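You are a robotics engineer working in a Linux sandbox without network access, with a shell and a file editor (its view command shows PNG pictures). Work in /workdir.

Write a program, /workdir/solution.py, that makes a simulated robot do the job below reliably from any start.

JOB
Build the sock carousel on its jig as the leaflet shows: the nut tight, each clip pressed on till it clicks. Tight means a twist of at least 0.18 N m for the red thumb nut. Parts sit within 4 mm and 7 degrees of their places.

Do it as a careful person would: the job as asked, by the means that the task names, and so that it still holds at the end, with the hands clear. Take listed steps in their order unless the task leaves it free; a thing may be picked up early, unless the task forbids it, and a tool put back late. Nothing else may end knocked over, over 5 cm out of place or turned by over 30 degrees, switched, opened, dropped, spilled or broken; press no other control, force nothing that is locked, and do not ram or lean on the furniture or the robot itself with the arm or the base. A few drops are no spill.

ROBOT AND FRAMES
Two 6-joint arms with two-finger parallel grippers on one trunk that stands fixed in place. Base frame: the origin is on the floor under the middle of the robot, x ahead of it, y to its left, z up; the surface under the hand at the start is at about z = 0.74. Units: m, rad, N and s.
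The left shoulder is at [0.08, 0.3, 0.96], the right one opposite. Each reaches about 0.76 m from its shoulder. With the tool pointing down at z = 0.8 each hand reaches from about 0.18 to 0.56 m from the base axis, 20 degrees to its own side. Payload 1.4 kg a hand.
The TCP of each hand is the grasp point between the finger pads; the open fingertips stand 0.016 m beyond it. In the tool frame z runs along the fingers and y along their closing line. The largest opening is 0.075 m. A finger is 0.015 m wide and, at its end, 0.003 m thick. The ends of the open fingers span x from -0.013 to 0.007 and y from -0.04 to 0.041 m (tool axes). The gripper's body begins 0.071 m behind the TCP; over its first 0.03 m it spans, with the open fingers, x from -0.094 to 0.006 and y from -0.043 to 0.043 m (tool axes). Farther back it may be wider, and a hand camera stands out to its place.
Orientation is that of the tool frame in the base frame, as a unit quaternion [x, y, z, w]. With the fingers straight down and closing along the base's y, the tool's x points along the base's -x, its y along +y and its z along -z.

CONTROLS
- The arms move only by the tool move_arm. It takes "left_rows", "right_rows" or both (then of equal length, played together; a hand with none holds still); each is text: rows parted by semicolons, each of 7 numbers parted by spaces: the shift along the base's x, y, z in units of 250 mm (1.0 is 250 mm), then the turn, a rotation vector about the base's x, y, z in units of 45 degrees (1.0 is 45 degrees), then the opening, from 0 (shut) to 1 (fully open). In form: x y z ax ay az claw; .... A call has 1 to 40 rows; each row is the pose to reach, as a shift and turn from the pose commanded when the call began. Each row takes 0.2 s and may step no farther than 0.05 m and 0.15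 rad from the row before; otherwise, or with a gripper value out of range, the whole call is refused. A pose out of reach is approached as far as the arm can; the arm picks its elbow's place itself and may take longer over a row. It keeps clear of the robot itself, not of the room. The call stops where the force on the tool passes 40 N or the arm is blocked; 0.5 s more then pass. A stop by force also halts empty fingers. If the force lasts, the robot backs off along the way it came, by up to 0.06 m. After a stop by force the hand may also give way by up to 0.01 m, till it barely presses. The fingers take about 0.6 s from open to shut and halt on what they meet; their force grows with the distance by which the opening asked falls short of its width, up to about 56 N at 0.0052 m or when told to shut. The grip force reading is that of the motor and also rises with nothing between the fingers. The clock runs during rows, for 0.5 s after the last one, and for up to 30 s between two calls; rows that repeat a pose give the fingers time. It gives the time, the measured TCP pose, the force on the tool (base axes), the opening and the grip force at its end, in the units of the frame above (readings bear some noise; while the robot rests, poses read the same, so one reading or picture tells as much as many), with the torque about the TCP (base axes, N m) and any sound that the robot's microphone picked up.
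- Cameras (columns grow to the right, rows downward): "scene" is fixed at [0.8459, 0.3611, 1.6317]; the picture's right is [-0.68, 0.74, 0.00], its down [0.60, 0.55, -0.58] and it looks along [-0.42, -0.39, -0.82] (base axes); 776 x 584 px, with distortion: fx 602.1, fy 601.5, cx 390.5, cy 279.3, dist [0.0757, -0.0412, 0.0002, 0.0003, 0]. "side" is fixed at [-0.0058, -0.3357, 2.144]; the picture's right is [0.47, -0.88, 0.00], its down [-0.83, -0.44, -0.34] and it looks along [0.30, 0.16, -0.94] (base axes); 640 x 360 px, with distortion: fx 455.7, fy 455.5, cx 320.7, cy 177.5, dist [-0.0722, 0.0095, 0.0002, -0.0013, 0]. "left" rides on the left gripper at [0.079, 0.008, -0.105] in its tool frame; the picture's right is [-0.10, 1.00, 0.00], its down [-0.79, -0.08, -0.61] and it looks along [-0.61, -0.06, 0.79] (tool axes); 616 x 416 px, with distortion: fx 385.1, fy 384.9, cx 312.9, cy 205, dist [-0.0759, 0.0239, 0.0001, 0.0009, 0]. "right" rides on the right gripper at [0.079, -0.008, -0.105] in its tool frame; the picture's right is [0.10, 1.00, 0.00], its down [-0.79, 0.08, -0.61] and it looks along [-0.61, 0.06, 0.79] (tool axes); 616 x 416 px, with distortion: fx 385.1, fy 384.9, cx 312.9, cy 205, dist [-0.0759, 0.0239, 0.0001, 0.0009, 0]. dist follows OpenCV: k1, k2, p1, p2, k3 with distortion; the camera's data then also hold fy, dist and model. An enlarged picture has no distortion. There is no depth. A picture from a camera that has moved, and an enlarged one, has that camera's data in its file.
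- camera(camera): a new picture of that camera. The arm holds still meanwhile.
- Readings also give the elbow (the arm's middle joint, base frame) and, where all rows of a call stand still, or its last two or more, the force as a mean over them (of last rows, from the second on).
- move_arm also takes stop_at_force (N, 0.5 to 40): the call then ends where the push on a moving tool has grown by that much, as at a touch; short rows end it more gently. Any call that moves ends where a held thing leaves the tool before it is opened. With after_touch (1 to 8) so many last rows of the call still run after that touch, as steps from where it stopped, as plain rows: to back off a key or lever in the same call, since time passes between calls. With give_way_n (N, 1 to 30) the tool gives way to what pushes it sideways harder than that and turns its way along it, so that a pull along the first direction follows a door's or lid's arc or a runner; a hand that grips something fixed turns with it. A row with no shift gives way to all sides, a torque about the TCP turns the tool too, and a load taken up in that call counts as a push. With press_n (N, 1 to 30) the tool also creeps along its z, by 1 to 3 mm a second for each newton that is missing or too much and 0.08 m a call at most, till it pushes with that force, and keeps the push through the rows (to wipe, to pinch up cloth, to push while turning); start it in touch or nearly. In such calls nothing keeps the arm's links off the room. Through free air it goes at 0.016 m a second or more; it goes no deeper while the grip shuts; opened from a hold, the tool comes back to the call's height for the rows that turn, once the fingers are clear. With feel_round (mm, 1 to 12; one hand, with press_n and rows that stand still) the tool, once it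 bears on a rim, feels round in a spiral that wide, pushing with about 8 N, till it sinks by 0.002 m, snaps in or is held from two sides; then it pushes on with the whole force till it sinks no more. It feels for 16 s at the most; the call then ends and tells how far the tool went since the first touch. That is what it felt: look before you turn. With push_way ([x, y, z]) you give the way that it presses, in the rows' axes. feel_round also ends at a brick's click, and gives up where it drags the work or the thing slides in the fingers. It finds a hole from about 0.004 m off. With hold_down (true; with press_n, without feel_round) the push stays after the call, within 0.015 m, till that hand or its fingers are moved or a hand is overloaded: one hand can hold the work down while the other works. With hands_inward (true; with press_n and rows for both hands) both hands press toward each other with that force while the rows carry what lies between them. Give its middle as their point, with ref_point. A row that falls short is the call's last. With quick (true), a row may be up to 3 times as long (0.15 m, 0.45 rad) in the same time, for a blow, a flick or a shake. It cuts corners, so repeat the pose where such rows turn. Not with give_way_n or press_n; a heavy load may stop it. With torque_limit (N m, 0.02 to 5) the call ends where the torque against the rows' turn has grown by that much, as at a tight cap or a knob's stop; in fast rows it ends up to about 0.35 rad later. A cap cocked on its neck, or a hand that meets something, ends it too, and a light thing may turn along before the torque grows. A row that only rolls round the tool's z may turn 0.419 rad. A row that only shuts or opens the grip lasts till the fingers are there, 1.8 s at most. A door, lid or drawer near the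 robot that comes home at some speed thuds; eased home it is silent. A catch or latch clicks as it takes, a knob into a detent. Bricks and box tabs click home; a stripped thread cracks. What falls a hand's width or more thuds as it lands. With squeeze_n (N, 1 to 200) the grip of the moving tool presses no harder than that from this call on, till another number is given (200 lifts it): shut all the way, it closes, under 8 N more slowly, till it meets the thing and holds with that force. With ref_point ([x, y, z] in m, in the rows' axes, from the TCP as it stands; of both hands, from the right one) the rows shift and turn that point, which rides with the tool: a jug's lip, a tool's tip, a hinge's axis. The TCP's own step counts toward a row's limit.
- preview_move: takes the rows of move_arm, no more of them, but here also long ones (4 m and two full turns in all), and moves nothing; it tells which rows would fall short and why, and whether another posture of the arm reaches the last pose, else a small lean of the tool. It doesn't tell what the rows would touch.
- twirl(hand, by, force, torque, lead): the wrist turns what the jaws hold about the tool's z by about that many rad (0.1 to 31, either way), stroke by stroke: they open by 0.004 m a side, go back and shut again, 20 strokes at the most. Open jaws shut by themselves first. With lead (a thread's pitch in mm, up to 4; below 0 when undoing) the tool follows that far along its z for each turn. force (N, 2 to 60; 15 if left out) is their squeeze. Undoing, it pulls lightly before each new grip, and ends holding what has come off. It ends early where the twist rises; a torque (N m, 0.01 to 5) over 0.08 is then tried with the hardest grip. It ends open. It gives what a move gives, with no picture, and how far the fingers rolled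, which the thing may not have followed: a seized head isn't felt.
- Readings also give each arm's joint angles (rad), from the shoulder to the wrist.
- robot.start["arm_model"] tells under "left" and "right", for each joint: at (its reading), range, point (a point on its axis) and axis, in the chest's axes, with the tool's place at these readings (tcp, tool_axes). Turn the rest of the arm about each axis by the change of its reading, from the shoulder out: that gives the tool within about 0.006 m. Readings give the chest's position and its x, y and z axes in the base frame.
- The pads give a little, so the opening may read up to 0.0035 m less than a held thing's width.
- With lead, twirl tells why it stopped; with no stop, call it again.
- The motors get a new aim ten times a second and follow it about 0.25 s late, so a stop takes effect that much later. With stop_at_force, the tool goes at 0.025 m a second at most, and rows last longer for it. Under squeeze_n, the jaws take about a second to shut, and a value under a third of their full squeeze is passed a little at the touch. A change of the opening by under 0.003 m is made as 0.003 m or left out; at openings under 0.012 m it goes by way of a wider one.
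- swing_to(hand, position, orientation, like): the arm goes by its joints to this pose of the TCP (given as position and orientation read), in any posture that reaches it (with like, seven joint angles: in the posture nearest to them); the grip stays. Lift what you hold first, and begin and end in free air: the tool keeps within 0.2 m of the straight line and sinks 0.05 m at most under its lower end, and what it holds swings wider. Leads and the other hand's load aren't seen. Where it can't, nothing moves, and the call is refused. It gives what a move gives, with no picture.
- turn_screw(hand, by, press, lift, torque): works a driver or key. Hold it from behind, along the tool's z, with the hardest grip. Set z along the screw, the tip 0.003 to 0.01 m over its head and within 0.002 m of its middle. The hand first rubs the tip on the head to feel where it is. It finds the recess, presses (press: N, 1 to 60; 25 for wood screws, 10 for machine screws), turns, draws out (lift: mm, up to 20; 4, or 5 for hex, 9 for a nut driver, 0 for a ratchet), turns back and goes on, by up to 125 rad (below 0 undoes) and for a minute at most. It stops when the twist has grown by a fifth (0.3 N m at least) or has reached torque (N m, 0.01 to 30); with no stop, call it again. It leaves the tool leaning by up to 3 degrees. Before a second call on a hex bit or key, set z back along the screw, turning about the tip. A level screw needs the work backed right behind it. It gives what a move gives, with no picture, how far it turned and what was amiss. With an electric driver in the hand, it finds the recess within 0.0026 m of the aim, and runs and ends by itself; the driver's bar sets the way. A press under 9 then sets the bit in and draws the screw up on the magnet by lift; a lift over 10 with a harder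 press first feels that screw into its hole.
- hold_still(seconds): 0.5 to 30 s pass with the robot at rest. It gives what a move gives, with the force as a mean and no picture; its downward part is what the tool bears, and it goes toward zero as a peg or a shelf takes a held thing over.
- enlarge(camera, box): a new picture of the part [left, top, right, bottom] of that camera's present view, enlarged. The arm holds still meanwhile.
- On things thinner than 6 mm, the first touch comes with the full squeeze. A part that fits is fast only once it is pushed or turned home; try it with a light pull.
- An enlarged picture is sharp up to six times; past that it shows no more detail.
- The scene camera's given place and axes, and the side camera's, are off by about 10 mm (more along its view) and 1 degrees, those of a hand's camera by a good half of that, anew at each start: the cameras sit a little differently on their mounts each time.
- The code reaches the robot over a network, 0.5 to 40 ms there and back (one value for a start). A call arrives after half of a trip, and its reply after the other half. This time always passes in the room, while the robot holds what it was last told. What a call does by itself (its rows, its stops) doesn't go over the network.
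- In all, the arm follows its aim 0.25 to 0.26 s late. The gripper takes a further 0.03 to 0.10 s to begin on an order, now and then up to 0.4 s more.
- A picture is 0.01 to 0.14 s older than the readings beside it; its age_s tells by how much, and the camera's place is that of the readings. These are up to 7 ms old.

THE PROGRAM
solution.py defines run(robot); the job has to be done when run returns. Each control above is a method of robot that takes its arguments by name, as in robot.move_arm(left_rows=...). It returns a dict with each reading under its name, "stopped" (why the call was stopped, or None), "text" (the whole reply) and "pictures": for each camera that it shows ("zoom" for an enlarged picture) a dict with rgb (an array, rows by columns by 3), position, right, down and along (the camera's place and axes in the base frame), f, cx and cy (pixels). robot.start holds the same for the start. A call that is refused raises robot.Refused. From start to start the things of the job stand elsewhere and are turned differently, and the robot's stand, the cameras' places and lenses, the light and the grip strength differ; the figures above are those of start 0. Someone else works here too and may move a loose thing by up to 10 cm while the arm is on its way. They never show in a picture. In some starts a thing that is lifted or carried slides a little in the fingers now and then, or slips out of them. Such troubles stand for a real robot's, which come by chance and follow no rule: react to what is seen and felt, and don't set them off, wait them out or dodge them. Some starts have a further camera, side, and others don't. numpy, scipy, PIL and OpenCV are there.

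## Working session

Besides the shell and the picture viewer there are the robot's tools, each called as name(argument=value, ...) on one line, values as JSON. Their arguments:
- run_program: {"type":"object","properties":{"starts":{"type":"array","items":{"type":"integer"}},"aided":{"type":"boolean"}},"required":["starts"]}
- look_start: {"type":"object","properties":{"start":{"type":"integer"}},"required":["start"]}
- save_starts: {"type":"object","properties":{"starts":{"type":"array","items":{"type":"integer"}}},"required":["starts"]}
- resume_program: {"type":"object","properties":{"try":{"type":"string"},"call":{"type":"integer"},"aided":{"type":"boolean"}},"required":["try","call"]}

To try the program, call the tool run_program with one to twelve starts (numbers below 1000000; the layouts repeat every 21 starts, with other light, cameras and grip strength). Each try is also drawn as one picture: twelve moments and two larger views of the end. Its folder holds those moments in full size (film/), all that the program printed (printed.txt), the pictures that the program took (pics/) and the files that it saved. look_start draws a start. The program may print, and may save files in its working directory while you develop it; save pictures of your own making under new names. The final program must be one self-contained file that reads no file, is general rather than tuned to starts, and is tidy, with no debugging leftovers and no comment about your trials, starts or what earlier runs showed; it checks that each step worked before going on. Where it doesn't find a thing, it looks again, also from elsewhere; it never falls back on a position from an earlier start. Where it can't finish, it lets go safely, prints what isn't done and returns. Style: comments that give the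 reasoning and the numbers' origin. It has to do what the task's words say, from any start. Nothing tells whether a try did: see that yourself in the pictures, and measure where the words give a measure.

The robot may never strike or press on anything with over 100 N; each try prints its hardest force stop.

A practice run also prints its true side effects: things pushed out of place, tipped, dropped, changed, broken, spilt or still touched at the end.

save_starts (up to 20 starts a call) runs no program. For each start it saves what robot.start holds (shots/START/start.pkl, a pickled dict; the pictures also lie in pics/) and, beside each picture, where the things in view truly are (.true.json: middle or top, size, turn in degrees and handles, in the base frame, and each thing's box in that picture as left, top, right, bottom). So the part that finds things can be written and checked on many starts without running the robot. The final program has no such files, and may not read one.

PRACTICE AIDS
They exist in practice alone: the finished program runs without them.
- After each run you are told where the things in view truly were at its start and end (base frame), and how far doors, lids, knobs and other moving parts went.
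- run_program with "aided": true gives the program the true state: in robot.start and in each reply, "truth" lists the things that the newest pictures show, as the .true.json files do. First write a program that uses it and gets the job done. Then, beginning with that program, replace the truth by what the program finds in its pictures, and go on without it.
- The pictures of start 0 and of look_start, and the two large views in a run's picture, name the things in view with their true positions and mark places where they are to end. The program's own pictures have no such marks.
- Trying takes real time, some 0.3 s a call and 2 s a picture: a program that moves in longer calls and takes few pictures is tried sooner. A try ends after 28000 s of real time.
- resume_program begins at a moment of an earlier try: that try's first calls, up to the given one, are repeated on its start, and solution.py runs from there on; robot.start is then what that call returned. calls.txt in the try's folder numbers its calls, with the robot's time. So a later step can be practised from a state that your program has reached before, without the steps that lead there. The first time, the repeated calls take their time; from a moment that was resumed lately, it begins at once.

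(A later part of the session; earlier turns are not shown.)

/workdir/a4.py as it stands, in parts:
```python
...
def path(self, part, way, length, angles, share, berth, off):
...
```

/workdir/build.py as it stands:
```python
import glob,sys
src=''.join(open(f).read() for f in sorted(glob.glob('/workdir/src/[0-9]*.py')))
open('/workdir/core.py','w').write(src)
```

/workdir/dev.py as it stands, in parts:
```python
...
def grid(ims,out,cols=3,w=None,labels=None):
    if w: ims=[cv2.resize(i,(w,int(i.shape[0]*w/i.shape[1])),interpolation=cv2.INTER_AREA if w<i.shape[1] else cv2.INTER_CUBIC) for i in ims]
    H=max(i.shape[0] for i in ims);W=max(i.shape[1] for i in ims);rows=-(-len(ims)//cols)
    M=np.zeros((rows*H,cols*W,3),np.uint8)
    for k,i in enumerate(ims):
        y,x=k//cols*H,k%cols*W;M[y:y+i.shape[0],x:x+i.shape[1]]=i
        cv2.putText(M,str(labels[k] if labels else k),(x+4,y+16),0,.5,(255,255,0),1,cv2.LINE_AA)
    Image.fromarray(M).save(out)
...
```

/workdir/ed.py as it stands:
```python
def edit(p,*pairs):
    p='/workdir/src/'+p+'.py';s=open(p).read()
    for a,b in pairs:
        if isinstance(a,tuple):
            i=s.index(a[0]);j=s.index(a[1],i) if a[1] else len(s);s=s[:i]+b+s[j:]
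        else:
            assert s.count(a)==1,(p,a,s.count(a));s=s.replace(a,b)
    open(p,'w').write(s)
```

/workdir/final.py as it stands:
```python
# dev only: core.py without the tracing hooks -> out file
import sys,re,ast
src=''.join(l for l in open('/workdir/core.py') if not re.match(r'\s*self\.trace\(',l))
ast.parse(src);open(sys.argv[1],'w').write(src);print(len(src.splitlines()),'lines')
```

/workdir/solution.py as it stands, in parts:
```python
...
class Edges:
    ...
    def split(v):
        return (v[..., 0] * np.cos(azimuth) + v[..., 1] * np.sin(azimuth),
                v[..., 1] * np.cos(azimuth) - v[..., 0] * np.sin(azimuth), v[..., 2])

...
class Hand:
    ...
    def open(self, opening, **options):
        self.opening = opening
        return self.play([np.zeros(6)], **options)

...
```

```bash
cd /workdir && sed -n '/^class Builder/,$p' solution.py | head -5; cat src/90_build.py
```

```text
class Builder(Handler):

    def vacant(self, kind, places):
        return [place for place in places if all(norm(part.place[:3, 3] - place[:3, 3]) > 8 * MM for part in self.fitted(kind))]



# ---------------------------------------------------------------- building the carousel

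class Builder(Handler):

    def vacant(self, kind, places):
        return [place for place in places if all(norm(part.place[:3, 3] - place[:3, 3]) > 8 * MM for part in self.fitted(kind))]

    def plan_aside(self, part, goals):
        """A plan to lay a part on the open table, from where it can be taken to one of the goals."""
        grasps = (False, True) if self.fumbles < 2 else (False,)
        return cheapest((self.plan_via(part, self.table_stops(part), goals, rough) for rough in grasps), 2.0)

    def plan_for(self, part, goals):
        return self.plan(part, part.place, goals) or self.plan_aside(part, goals)

    def make_room(self, kind):
        """A plan to move a loose neighbour away from a part that can't be got at."""
        pairs = [(min(solid.distance(other.middle) for solid in part.solids()), other)
                 for part in self.loose(kind) for other in self.parts if other is not part and not other.fitted]
        near = [other for distance, other in sorted(pairs, key=lambda pair: pair[0]) if distance < 50 * MM]
        return cheapest((self.plan_aside(other, self.table_stops(other)[::5]) for other in near), np.inf)

    def fetch(self, kind, choose):
        """Takes a part in hand by the plan that choose() makes, laying it down on the way where
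        the plan says so. Returns the plan that ends at its goal."""
        for attempt in range(10):
            self.find(kind)
            plan = choose() or self.make_room(kind)
            if plan is None:
                self.shove(self.random.choice(self.loose(kind)))
                continue
            self.trace("plan", None, plan.part.kind.name, plan.final, plan.cost, plan.hand.name, np.array([plan.grasp.lean, plan.grasp.swivel, plan.grasp.tilt]) / DEG, plan.grasp.tool[:3, 3] / MM, plan.opening, plan.part.middle / MM, plan.goal[:3, 3] / MM)
            # Where looks from close by keep ending in doubt, the light is bad from there.
            if self.take(plan, from_above=attempt > 5):
                self.attempt = plan.hand, plan.goal @ plan.grasp.tool
                if plan.final:
                    return plan
                self.set_down(plan)
        raise Trouble(f"no {kind.name} could be fetched")

    def bring_out(self, parts, limit):
        """Gets one of the parts onto the open table by a plan that costs less than limit, or else pushes one nearer to it."""
        plan = self.fumbles < 2 and cheapest((self.plan_aside(part, self.table_stops(part)[::5]) for part in parts), 1.5)
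        if not plan or plan.cost > limit:
            self.shove(self.random.choice(parts))
        elif self.take(plan):
            self.trace("aside", None, plan.part.kind.name, plan.cost, plan.hand.name, np.array([plan.grasp.lean, plan.grasp.swivel, plan.grasp.tilt]) / DEG, plan.grasp.tool[:3, 3] / MM)
            self.set_down(plan)

    def prepare(self):
        """Finds all the parts, and brings out those that are hard to get at. That is done first, since the
        empty jig leaves most room and the loose arms can serve as sticks."""
        self.survey()
        easy, searches, enough, failed = [], 0, 10, False
        for _ in range(16):
            # On the open table a part has hundreds of easy grasps; with under ten, one more obstacle may leave none.
            easy += [part for part in self.parts if part not in easy and len(self.rough_grasps(part, self.parts, enough, 1.5)) >= enough]
            hard = [part for part in self.parts if part not in easy]
            short = [kind for kind in KINDS if len(self.loose(kind)) < kind.count]
            self.trace("prepare", None, [(part.kind.name, (part.middle / MM).round().tolist()) for part in hard], [kind.name for kind in short])
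            if short and searches < 3:
                # What the first tour has missed most likely lies half under the jig's rim.
                self.last_seen, searches = self.jig[:3, 3], searches + 1
                self.venture(functools.partial(self.search, short[0], np.inf, short[0].count))
            elif hard:
                # An awkward grasp may squeeze a part out and farther off, so it is tried only if a push fails.
                failed = self.venture(functools.partial(self.bring_out, hard, np.inf if failed else 2.0))
                # A part that has been pushed is to come right out, not just to the border of the easy ones.
                enough = 30
            else:
                break
        self.prepared = True

    def finish(self, plan, lag):
        self.let_go(plan, lag)
        plan.part.fitted, self.checked = True, False

    def look_down(self, points):
        """A picture from above that shows the points on the jig, with its place made good on the rim."""
        view = self.close_up(points, apply(self.jig, np.vstack([circle(r, 15, n=10) for r in (60, 130)])))
        # Once the nut is tight, it and the disc also show where the hub is.
        view.pose = pose(-self.follow_hub(view, apply(self.hub, 25 * MM * Z), 10 * MM * self.tight)[1]) @ view.pose
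        return view

    def views_of(self, parts):
        """Each of the fitted parts with a picture that shows it; one picture may serve for several."""
        view = None
        for part in parts:
            points = apply(part.place, part.kind.shape.corners)
            if view is None or not self.in_sight(view, points).all():
                view = self.look_down(points)
            yield part, view

    # ------------------------------------------------------------ the arms and the disc

    def slots(self):
        """The arms' places. Tightening the nut will turn the hub under them to the end of its play,
        so they are laid at that angle from the start."""
        axes = self.hub if self.tight else self.jig @ turn(Z, HUB_STOP)
        return [pose(apply(self.hub @ turn(Z, k * SLOT_TURN), PIN_RADIUS * MM * X), (axes @ turn(Z, k * SLOT_TURN))[:3, :3]) for k in range(5)]

    def choose_arm(self):
        """The wrist can't turn every arm to every slot, so all are matched before one is taken."""
        # An arm goes on head first: the push on the pin tips it in the fingers, and its tail would land on the rim.
        slots = [slot @ turn(Y, -2.5 * DEG) for slot in self.vacant(ARM, self.slots())]
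        plans = [[self.plan(arm, arm.place, [slot]) for slot in slots] for arm in self.loose(ARM)]
        costs = np.array([[plan.cost if plan else 9.0 for plan in row] for row in plans])
        # One that has come to lie on the jig is in the way of the rest.
        costs -= 10 * np.array([[self.on_jig(arm.middle)] for arm in self.loose(ARM)])
        i, j = min(zip(*linear_sum_assignment(costs)), key=lambda pair: costs[pair])
        return plans[i][j] or cheapest((self.plan_for(arm, slots) for arm in self.loose(ARM)), np.inf)

    def swung(self, view, arm):
        """An arm's slot, and its place turned about the pin so as to fit a picture best."""
        slot = min(self.slots(), key=lambda slot: norm(slot[:3, 3] - arm.place[:3, 3]))
        target = view, ARM.shape, lambda x: inv(view.pose) @ slot @ shift(*x[:2]) @ turn(Z, x[2]), self.blockers(view, [arm])
        swing = search_edges([target], grid_of([0], np.arange(-3, 4) * MM, np.arange(-16, 16.1, 0.8) * DEG), 1.5 * MM)
        x, _, _ = fit_edges([target], [0.7 * MM, 1.5 * MM, 10 * DEG], view.reaches(arm.middle, (2, 1.5)), 3.0, swing)
        return slot, slot @ shift(*x[:2]) @ turn(Z, x[2])

    def check_arms(self, arms):
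        """Measures where arms sit. One that isn't on its pin, in its slot, counts as loose again."""
        for arm, view in self.views_of(arms):
            slot, guess = self.swung(view, arm)
            arm.place, score = self.fit_part(view, ARM, guess, [3 * MM, 3 * MM, 0.1 * MM, 0.05 * DEG, 0.05 * DEG, 4 * DEG],
                                             view.reaches(arm.middle, (2.5, 2, 1.5)), [arm], True)
            off, (_, colour) = gap(slot, arm.place), self.colour_share(view, ARM, arm.place)
            self.trace("arm", view, [(ARM.shape, arm.place)], score, float(colour), untwist(inv(slot) @ arm.place)[[0, 1, 5]] / [MM, MM, DEG])
            # The hub has about 2 mm of play in the jig, and the hole 0.7 mm on its pin.
            if norm(off[:3]) > 4.5 * MM or abs(off[5]) > 6 * DEG or colour < 0.5 and score < 0.3:
                arm.fitted, arm.sharp = False, 0.0
                self.observe(view)

    def fit_arm(self):
        plan = self.fetch(ARM, self.choose_arm)
        self.finish(plan, self.seat(plan, PIN_TOP * MM, PIN_TOP * MM))
        self.check_arms(self.fitted(ARM) if len(self.fitted(ARM)) == ARM.count else [plan.part])
        if not plan.part.fitted:
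            raise Trouble("an arm doesn't sit right")

    def on_stud(self, height):
        return [self.hub @ turn(Z, a * DEG) @ shift(z=height * MM) for a in range(0, 360, 15)]

    def fit_disc(self):
        plan = self.fetch(DISC, lambda: self.plan_for(self.loose(DISC)[0], self.on_stud(HEAD_TOP)))
        entry = (STUD_TOP - HEAD_TOP) * MM
        self.finish(plan, self.seat(plan, entry, entry))

    # ------------------------------------------------------------ the nut

    def roll(self, hand, nut, grasp, start, end, sink=0.0, **options):
        """Turns the hand about the nut's axis between two angles, going down by sink."""
        shares = np.linspace(0, 1, int(abs(end - start) / 0.13) + 2)
        return hand.trace_path([nut @ shift(z=-s * sink) @ turn(Z, start + s * (end - start)) @ grasp for s in shares], **options)

    def caught(self, hand, lag):
        """Whether the thread has caught the nut, which it does at the first touch if that is within
        about 1.5 mm. The hub then follows a small lift, and so stands still in the hand's picture.
        Also returns the lift that was commanded."""
        ring = apply(self.fitted(DISC)[0].place, np.vstack([circle(r, 4, n=90) for r in np.arange(23, 33, 0.5)]))
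        box = hand.frame(ring, 3 * MM)
        before, start, raised = hand.look(box), hand.tool, np.zeros(6)
        seen, ray = apply(inv(before.pose), ring), unit(ring.mean(axis=0) - before.pose[:3, 3])
        shown = before.inside(before.pixels(seen), 20)
        for shape, place, _ in self.blockers(before, self.fitted(ARM) + self.fitted(DISC)):
            shown &= ~shape.hides(inv(place)[:3, 3], apply(inv(place), seen), 3 * MM)
        # Going away from the camera's side as well adds to what the picture shows of the lift.
        step = np.r_[unit(ray * [1, 1, 0]) * 0.7 * MM, 0, 0, 0] + lift(2 * MM)
        for k in range(6):
            moved = gap(start, hand.tool)[:3]
            if moved[2] > 2.5 * MM and norm(np.cross(moved, ray)) > 1.2 * MM:
                break
            hand.slide(step + lift(lag * (k == 0)), 5 * MM)
            raised += step + lift(lag * (k == 0))
        after, tones = hand.look(box), sample(before.tones, before.pixels(seen[shown])[:, None])
        follows, stays = (np.abs(sample(after.tones, view.project(ring[shown])[:, None]) - tones).mean() for view in (before, after))
        self.trace("lift0", before, [])
        self.trace("lift", after, [], gap(start, hand.tool)[:3] / MM, shown.sum(), float(follows), float(stays), hand.force)
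        return follows < stays, raised

    def start_nut(self, plan):
        """Sets the nut on the stud, at one spot after another, till its thread catches."""
        hand = plan.hand
        # From this height the camera, 28 degrees off the fingers, sees the stud's top under the nut.
        height = 17 * MM / np.tan(28 * DEG - plan.grasp.lean) - 6 * MM
        self.go(hand, shift(z=height + 9 * MM) @ plan.goal @ inv(hand.grip))
        for _ in range(3):
            goal, doubt = self.aim(plan, 0.0, height)
            levels, misses = [], []
            for _ in range(4):
                spot, level = likeliest(doubt, levels, misses, 1.1 * MM)
                hand.settle(pose((*spot, level + 5 * MM)) @ goal @ inv(hand.grip), 0.8 * MM, 0.01, 3)
                lag = self.touch_down(hand, shift(z=level) @ goal, 5 * MM)
                landed = gap(goal, hand.tool @ hand.grip)
                self.trace("touch", None, spot / MM, landed / ([MM] * 3 + [DEG] * 3), lag / MM, hand.force)
                caught, raised = self.caught(hand, lag)
                if caught:
                    return hand.slide(-raised, 5 * MM)
                levels.append(landed[2])
                misses.append(landed[:2])
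            hand.slide(lift(10 * MM))
        raise Trouble("the nut doesn't go on")

    def fit_nut(self):
        """Gets the nut's thread started."""
        plan = self.fetch(NUT, lambda: self.plan_for(self.loose(NUT)[0], self.on_stud(STUD_TOP)))
        hand = plan.hand
        self.start_nut(plan)
        self.roll(hand, hand.tool @ hand.grip, inv(hand.grip), 0, -FIRST_STROKE, torque_limit=0.3)
        self.trace("first", None, gap(plan.goal, hand.tool @ hand.grip) / ([MM] * 3 + [DEG] * 3), hand.force, hand.torque * 100)
        self.finish(plan, 5 * MM)
        self.turned = FIRST_STROKE

    def choose_stroke(self, nut):
        """The hand, the grasp and the angle with which the nut is turned most easily. Leaning the
        fingers lengthens the stroke where the jig is near the end of an arm's reach."""
        step, options = 5 * DEG, []
        for hand, lean in ((hand, lean * DEG) for hand in self.hands.values() for lean in range(-24, 25, 12)):
            # The nut's wheel lies in the middle of the pads, 2.5 mm behind the usual point.
            grasp = pose(11 * MM * Z, rot(Y * lean) @ DOWN) @ pose(2.5 * MM * X - PAD)
            tools = np.array([nut @ turn(Z, -k * step) @ grasp for k in range(72)])
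            efforts, entries = self.effort(hand, tools), self.effort(hand, backed(tools, HOVER))
            for count in range(10, 41, 6):
                worst = np.max([np.roll(efforts, -k) for k in range(count + 1)], axis=0) + 0.3 * entries
                first = worst.argmin()
                options.append((worst[first] + 0.25 * (40 / count - 1) + 2 * lean ** 2, hand, np.roll(tools, -first, axis=0)[:count + 1]))
        for cost, hand, tools in sorted(options, key=lambda option: option[0]):
            self.trace("stroke?", None, cost, hand.name, (len(tools) - 1) * 5, tools[0][:3, 2])
            if np.isfinite(cost) and self.room_for(hand, tools[::3], hand_balls(hand.name, 42 * MM), self.obstacles(self.fitted(NUT))) > 0:
                return hand, inv(nut) @ tools[0], (len(tools) - 1) * step
        raise Trouble("the nut can't be turned from anywhere")

    def turn_nut(self, hand, nut, grasp, stroke, idle):
        """One stroke. Returns the angle reached, and whether the nut is tight: the torque reading holds
        the joints' friction, which the free strokes show (idle); beyond that it gets 0.28 N m, half as
        much again as is asked."""
        # The hand bears down a little, so as not to lift the hub.
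        stopped = self.roll(hand, nut, grasp, 0, -stroke, 2.5 * MM, torque_limit=0.2)["stopped"]
        angle = gap(nut @ turn(Z, -stroke / 2) @ grasp, hand.tool)[5] - stroke / 2
        self.trace("stroke", None, round(self.turned / 2 / np.pi, 1), round(angle / DEG), gap(nut @ turn(Z, angle) @ grasp, hand.tool) / ([MM] * 3 + [DEG] * 3), hand.force, hand.torque * 100, round(hand.width / MM, 1))
        idle += [] if stopped else [hand.torque[2]]
        twists = []
        # Once the nut is seated, the twist grows by about 0.03 N m with each of these steps.
        while stopped and angle > -stroke - 10 * DEG and hand.width > 22 * MM and (len(twists) < 4 or max(twists[-3:]) > 0.1):
            self.roll(hand, nut, grasp, angle, angle - 3.5 * DEG, 0.2 * MM, rest=2)
            angle -= 3.5 * DEG
            twists.append(hand.torque[2] - np.median(idle))
            self.trace("twist", None, round(angle / DEG), hand.torque * 100, round(twists[-1], 2), hand.force, round(hand.width / MM, 1))
            if np.sum(np.array(twists) > 0.28) == 2:
                return angle, True
        return angle, False

    def tighten_nut(self):
        """Turns the nut down, stroke by stroke: about six turns, over 7.5 mm."""
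        (nut,), seated = self.fitted(NUT), HEAD_TOP * MM + DISC.high[2]

        def sunk(place):
            return pose((*place[:2, 3], JIG_TOP + seated + 7.5 * MM * max(1 - self.turned / (13 * np.pi), 0)), place[:3, :3])

        nut.place = sunk(nut.place)
        hand, grasp, stroke = self.choose_stroke(nut.place)
        self.attempt = hand, nut.place @ grasp
        self.reopen(hand, 42 * MM)
        self.go(hand, backed(nut.place @ grasp, HOVER))
        view = hand.zoom(apply(nut.place, NUT.shape.corners), 30 * MM)
        _, error, _ = self.follow_hub(view, nut.middle)
        if self.colour_share(view, NUT, pose(error) @ nut.place)[1] < 0.2:
            self.parts.remove(nut)
            self.last_seen = nut.middle
            raise Trouble("the nut has come off")
        angle, idle, tight = 0.0, [0.06], False
        while not tight and self.turned < 20 * np.pi:
            here = pose(error) @ sunk(nut.place)
            if angle:
                self.roll(hand, here, grasp, angle, 0)
            hand.settle(here @ grasp, 1 * MM, 0.015, 3)
            hand.open(0)
            # Its knurled wheel measures 25 to 27 mm.
            gripped = 22 * MM < hand.width < 30 * MM
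            angle, tight = self.turn_nut(hand, here, grasp, stroke, idle) if gripped else (0.0, False)
            self.turned -= angle
            hand.open(42 * MM)
            if not gripped:
                break
        hand.slide(hand.step_to(backed(hand.tool, HOVER)), 0.015)
        if not tight or self.turned < 9 * np.pi:
            raise Trouble("the nut doesn't run down to the disc")
        nut.place, self.hub, self.tight = sunk(nut.place), pose(self.hub[:3, 3], self.jig[:3, :3]) @ turn(Z, HUB_STOP), True

    # ------------------------------------------------------------ the clips

    def pegs(self, kind):
        """The places of the clips of one kind, on the arms as these sit."""
        along = INNER_PEG if kind is YELLOW else OUTER_PEG
        return [arm.place @ shift(along * MM, 0, ARM_TOP * MM) for arm in self.fitted(ARM)]

    def plan_clip(self, clip, goals):
        """A lying clip is first stood up on the jig's rim, so that it can be pressed on from above.
        One that lies too awkwardly for that is first moved on the table."""
        if clip.kind.stands(clip.place):
            return self.plan(clip, clip.place, goals) or self.plan_via(clip, self.rim_stops(clip), goals)
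        plan = self.plan_via(clip, self.rim_stops(clip), goals)
        return plan if plan and plan.cost < 2 else cheapest([plan, self.plan_aside(clip, self.rim_stops(clip))], 0)

    def choose_clip(self, kind):
        """Clips near the jig go first, since each one that is fitted leaves less room there."""
        goals = [peg @ turn(Z, a) for peg in self.vacant(kind, self.pegs(kind)) for a in (0, np.pi)]
        clips = sorted(self.loose(kind), key=lambda clip: (not kind.stands(clip.place), clip is not self.last_laid, norm(clip.middle - self.jig[:3, 3])))
        return cheapest((self.plan_clip(clip, goals) for clip in clips), 4.0)

    def over_peg(self, plan):
        """Whether the clip has sunk onto its peg, rather than beside it, where a push would turn the arm."""
        hand, top = plan.hand, plan.goal[:3, 3]
        motion, error, seen = self.follow_hub(hand.zoom(np.array([top, apply(hand.tool, PAD)]), 35 * MM), top)
        plan.goal = self.ridden(motion, plan.goal)
        off = gap(pose(error) @ plan.goal, hand.tool @ hand.grip)
        self.trace("over", None, seen, off / ([MM] * 3 + [DEG] * 3))
        # Beside the peg the socket is 9 mm off or more; on it, it stops 2.5 mm above the arm.
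        return off[2] > -3.5 * MM and (norm(off[:2]) < 6 * MM or not seen)

    def press(self, plan):
        """Pushes the held clip down till it clicks, square to its arm, and eases off again. That takes
        about 15 N; from about 30 N on the clip would slide in the fingers."""
        hand = plan.hand
        start, idle = pose((hand.tool @ hand.grip)[:3, 3], plan.goal[:3, :3]), hand.force[2]
        # How far the command lies from where it would hold the clip at the start in free air.
        total = gap(start, hand.tool @ hand.grip)
        with contextlib.suppress(Trouble):
            # Stretched out, the arm gives up to 5 mm for each newton.
            while "snap" not in hand.heard and hand.force[2] - idle < 25 and total[2] > -120 * MM:
                # It also leans and drifts under the push; that is made up for step by step.
                step = gap(hand.tool @ hand.grip, start) * [0.6, 0.6, 0, 0.6, 0.6, 0.6] + lift(-6 * MM)
                total += step
                stopped = hand.slide(step, rest=1)["stopped"]
                self.trace("push", None, gap(start, hand.tool @ hand.grip) / ([MM] * 3 + [DEG] * 3), hand.force, round(hand.width / MM, 1), hand.heard)
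                if stopped:
                    return
        hand.slide(lift(gap(start, hand.tool @ hand.grip)[2]) - total, 0.015)

    def fit_clip(self, kind):
        plan = self.fetch(kind, lambda: self.choose_clip(kind))
        plan.hand.heard = ""
        for _ in range(3):
            # The peg shows under the socket from 18 mm up. The clip meets it 9.5 mm above its place,
            # and slides on freely by about 6.3 mm.
            lag = self.seat(plan, 9.5 * MM, 6.3 * MM, 18 * MM)
            if self.over_peg(plan):
                self.press(plan)
            if "snap" in plan.hand.heard:
                return self.finish(plan, lag)
            plan.hand.slide(lift(lag + 25 * MM), 0.01)
        raise Trouble(f"the {kind.name} doesn't click")

    # ------------------------------------------------------------ checking the work

    def move_arm_to(self, arm, place):
        """Notes an arm's new place, and so that of its clips."""
        for clip in self.fitted(YELLOW) + self.fitted(BLUE):
            if arm.solids()[0].distance(clip.place[:3, 3]) < 3 * MM:
                clip.place = place @ inv(arm.place) @ clip.place
        arm.place = place

    def askew(self):
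        """Measures by what angle each clamped arm is out of line. The disc hides the hub, so the arms' median stands for it."""
        for arm, view in self.views_of(self.fitted(ARM)):
            slot, place = self.swung(view, arm)
            self.trace("arm", view, [(ARM.shape, place)], untwist(inv(slot) @ place)[[0, 1, 5]] / [MM, MM, DEG])
            self.move_arm_to(arm, place)
        angles = np.array([wrap(gap(self.hub, arm.place)[5], SLOT_TURN) for arm in self.fitted(ARM)])
        self.hub = self.hub @ turn(Z, np.median(angles))
        return angles - np.median(angles)

    def straighten(self, arm, way, overrun):
        """Pushes an arm round its pin (way is 1 for anticlockwise, or -1) till it is in line with the hub,
        which first gives way to the end of its play. overrun is the angle that is allowed for all else that gives."""
        across = way * arm.place[:3, 1]
        slot = min((self.jig @ turn(Z, k * SLOT_TURN - way * HUB_STOP) @ shift(PIN_RADIUS * MM) for k in range(5)),
                   key=lambda slot: norm(slot[:3, 3] - arm.place[:3, 3]))
        # The longest lever is between the two clips, 0.4 of the way from the arm's middle to its end.
        hand = self.begin_push(self.plan_shove(arm, hand, np.array([[*across, 3 * MM, 0]]), (12 * MM, 20 * MM), (-0.3, 0.4, 0.5))
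                               for hand in self.hands.values()).hand
        start, idle, total, lag = hand.tool, hand.force, np.zeros(6), 0.0
        # Sideways, the hand stays 3 mm behind its command for each newton.
        while lag < 60 * MM and (idle - hand.force) @ across < 18:
            tips = apply(inv(slot @ turn(Z, way * overrun)) @ hand.tool, hand.balls()[:, :3])
            tips = tips[tips[:, 2] < ARM_TOP * MM]
            # Fingertips that ride up would slip over the bar.
            left = -ARM.high[1] - (way * tips[:, 1]).max() if (tips[:, 2] < 7.5 * MM).any() else 0.0
            self.trace("swing", None, left / MM, lag / MM, tips.min(axis=0, initial=1) / MM, hand.force)
            if left < 0.5 * MM:
                break
            step = 0.7 * gap(hand.tool, start)
            step[:3] += across * (np.clip(left, 2 * MM, 7 * MM) - step[:3] @ across)
            hand.slide(step, 4 * MM)
            total += step
            lag = (total - gap(start, hand.tool))[:3] @ across
        self.move_arm_to(arm, slot)
        hand.slide(gap(start, hand.tool) - total - np.r_[across * 8 * MM, 0, 0, 0], 0.01)
        hand.settle(backed(hand.tool, HOVER), 5 * MM, 0.015, 2)

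    def shows(self, view, clip):
        """Whether a picture shows a clip on its peg: by its colour or, in deep shadow, by its edges."""
        place, score = self.fit_part(view, clip.kind, clip.place, [2 * MM, 2 * MM, 0.5 * MM, 1 * DEG, 1 * DEG, 4 * DEG],
                                     view.reaches(clip.middle, (2.5, 2, 1.5)), [clip])
        _, colour = self.colour_share(view, clip.kind, place)
        self.trace("clip", view, [(clip.kind.shape, place)], score, float(colour))
        return colour > 0.35 or score > 0.35

    def check_work(self):
        """Looks the carousel over: puts right any arm that a push has turned, and notes any clip that has come off."""
        overruns = {}
        for pushes_left in range(5, -1, -1):
            angles = self.askew()
            k = np.abs(angles).argmax()
            self.trace("askew", None, angles / DEG, gap(self.jig, self.hub)[[0, 1, 5]] / [MM, MM, DEG])
            self.skew = abs(angles[k])
            if self.skew < 3 * DEG or not pushes_left:
                break
            # Hub and hand give by about 3 degrees' worth. Where a push has fallen short, the next one goes that much farther.
            push = k, -np.sign(angles[k])
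            overruns[push] = overruns[push] + 0.8 * abs(angles[k]) if push in overruns else 3 * DEG
            with contextlib.suppress(Trouble):
                self.straighten(self.fitted(ARM)[k], push[1], overruns[push])
        missing = self.fitted(YELLOW) + self.fitted(BLUE)
        for _ in range(2):
            missing = [clip for clip, view in self.views_of(missing) if not self.shows(view, clip)]
        for clip in missing:
            self.parts.remove(clip)
            self.last_seen = clip.middle
        self.checked = True
        if missing:
            raise Trouble("a clip has come off its peg")

    # ------------------------------------------------------------ the whole job

    def steps_left(self):
        """What remains of the leaflet's steps, in their order: each one's words and its method."""
        methods = [self.fit_arm, self.fit_disc, self.fit_nut] + [functools.partial(self.fit_clip, kind) for kind in CLIPS]
        steps = [] if self.prepared else [("find the parts", self.prepare)]
        for kind, method in zip(KINDS, methods):
            if missing := kind.count - len(self.fitted(kind)):
                steps.append((f"fit {missing} x {kind.name}", method))
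            if kind is NUT and not self.tight:
                steps.append(("tighten the nut", self.tighten_nut))
        # The work is checked once the nut is tight, and after each set of clips.
        if self.tight and not self.checked and all(len(self.fitted(kind)) in (0, kind.count) for kind in CLIPS):
            steps.insert(0, ("check the arms and clips", self.check_work))
        return steps

    def venture(self, action):
        """Runs an action with empty hands. Returns what went wrong, or None; the pose with which it did is then shunned."""
        try:
            self.attempt = None
            self.recover()
            action()
            return None
        except (Trouble, ValueError, self.robot.Refused) as trouble:
            self.trace("TROUBLE", None, str(trouble), trouble)
            self.shunned += [self.attempt] if self.attempt else []
            return trouble

    def build(self):
        """Takes the steps one by one, and gives up after ten failures in a row."""
        troubles = 0
        while steps := self.steps_left():
            self.trace("step", None, steps[0][0])
            trouble = self.venture(steps[0][1])
            troubles = troubles + 1 if trouble else 0
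            if troubles == 10:
                raise trouble

    def leave(self):
        """Lets go of whatever is held, and takes the hands clear."""
        for action in [self.recover] + [functools.partial(self.travel, hand, self.PARKED) for hand in self.hands.values()]:
            with contextlib.suppress(Trouble, ValueError, self.robot.Refused):
                action()


def run(robot):
    builder = Builder(robot)
    try:
        builder.build()
    except (Trouble, Lacking, ValueError, robot.Refused) as reason:
        print("Stopped:", reason)
    builder.leave()
    undone = [words for words, _ in builder.steps_left()] + ["bring an arm within 7 degrees of its place"] * bool(builder.skew > 7 * DEG)
    print("Not done: " + "; ".join(undone) if undone else "The carousel is built.")
```

```bash
cd /workdir && python - <<'E'
from dev import *
import glob,os
ims=[];lab=[]
for s in (210,228):
    f=sorted(glob.glob(f'runs/045_start{s}/pics/*.png'),key=lambda p:int(os.path.basename(p).split('_')[0]))[-6:]
    for p in f:
        ims.append(np.array(Image.open(p).convert('RGB')));lab.append(f'{s} '+os.path.basename(p))
grid(ims,'v/a.png',3,520,lab)
E
grep -n "heard\|thud\|sound" solution.py
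```

```text
950:        self.heard = ""
965:        self.q, self.width, self.heard = q, reply[self.name + "_grip_width"], self.heard + str(reply.get("heard", ""))
2747:            while "snap" not in hand.heard and hand.force[2] - idle < 25 and total[2] > -120 * MM:
2758:        plan.hand.heard = ""
2765:            if "snap" in plan.hand.heard:
```

View /workdir/v/a.png

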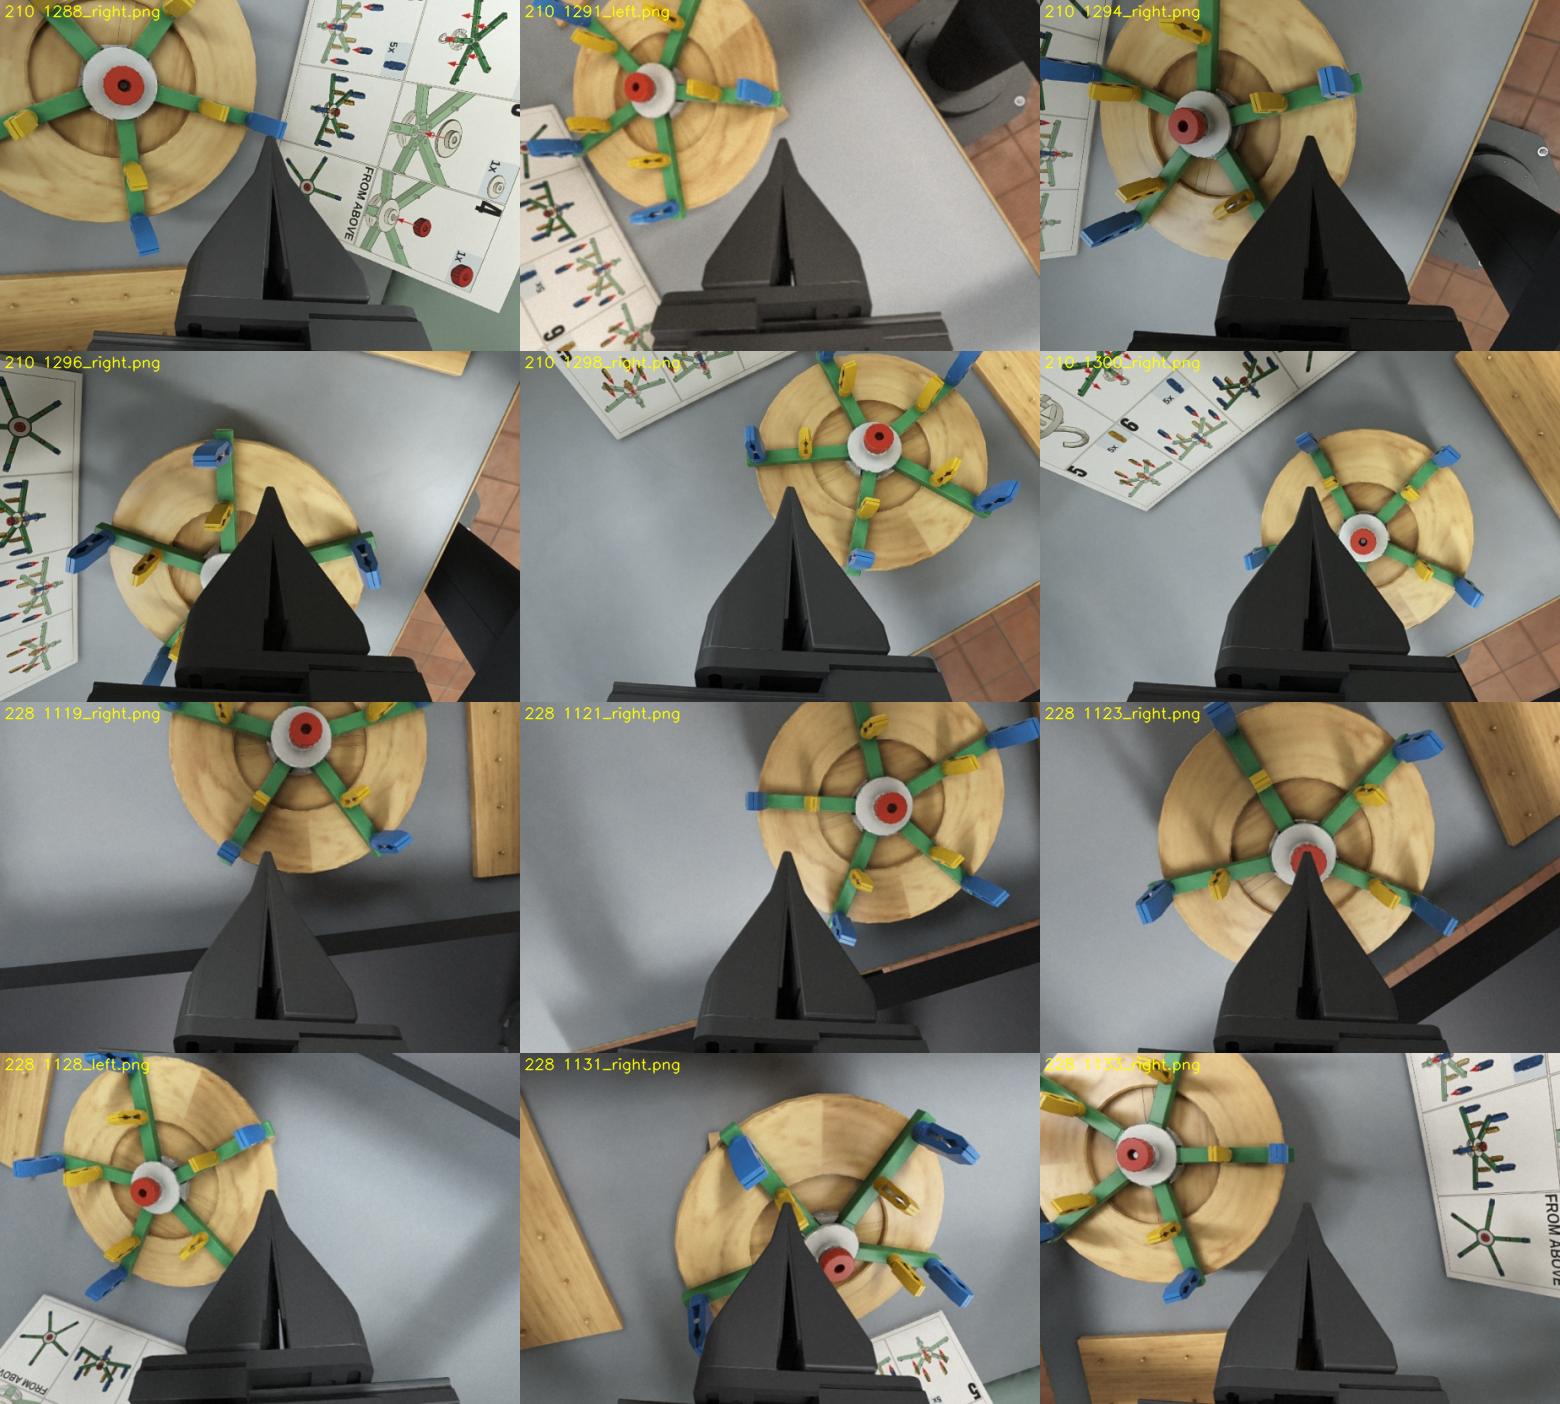

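```bash
cd /workdir && cp solution.py sol_045.py && PYTHONPATH=. python - <<'E'
from ed import edit
edit('90_build',
('''        """Runs an action with empty hands. Returns what went wrong, or None; the pose with which it did is then shunned."""''',
 '''        """Runs an action with empty hands. Tells and returns what went wrong, if anything did; the pose with which it did is then shunned."""'''),
('''            self.trace("TROUBLE", None, str(trouble), trouble)
''','''            self.trace("TROUBLE", None, str(trouble), trouble)
            print("Setback:", trouble)
'''))
E
python build.py && python final.py solution.py && diff sol_045.py solution.py; python -c "import solution"
```

```text
2898 lines
2863c2863
<         """Runs an action with empty hands. Returns what went wrong, or None; the pose with which it did is then shunned."""
---
>         """Runs an action with empty hands. Tells and returns what went wrong, if anything did; the pose with which it did is then shunned."""
2869a2870
>             print("Setback:", trouble)
```

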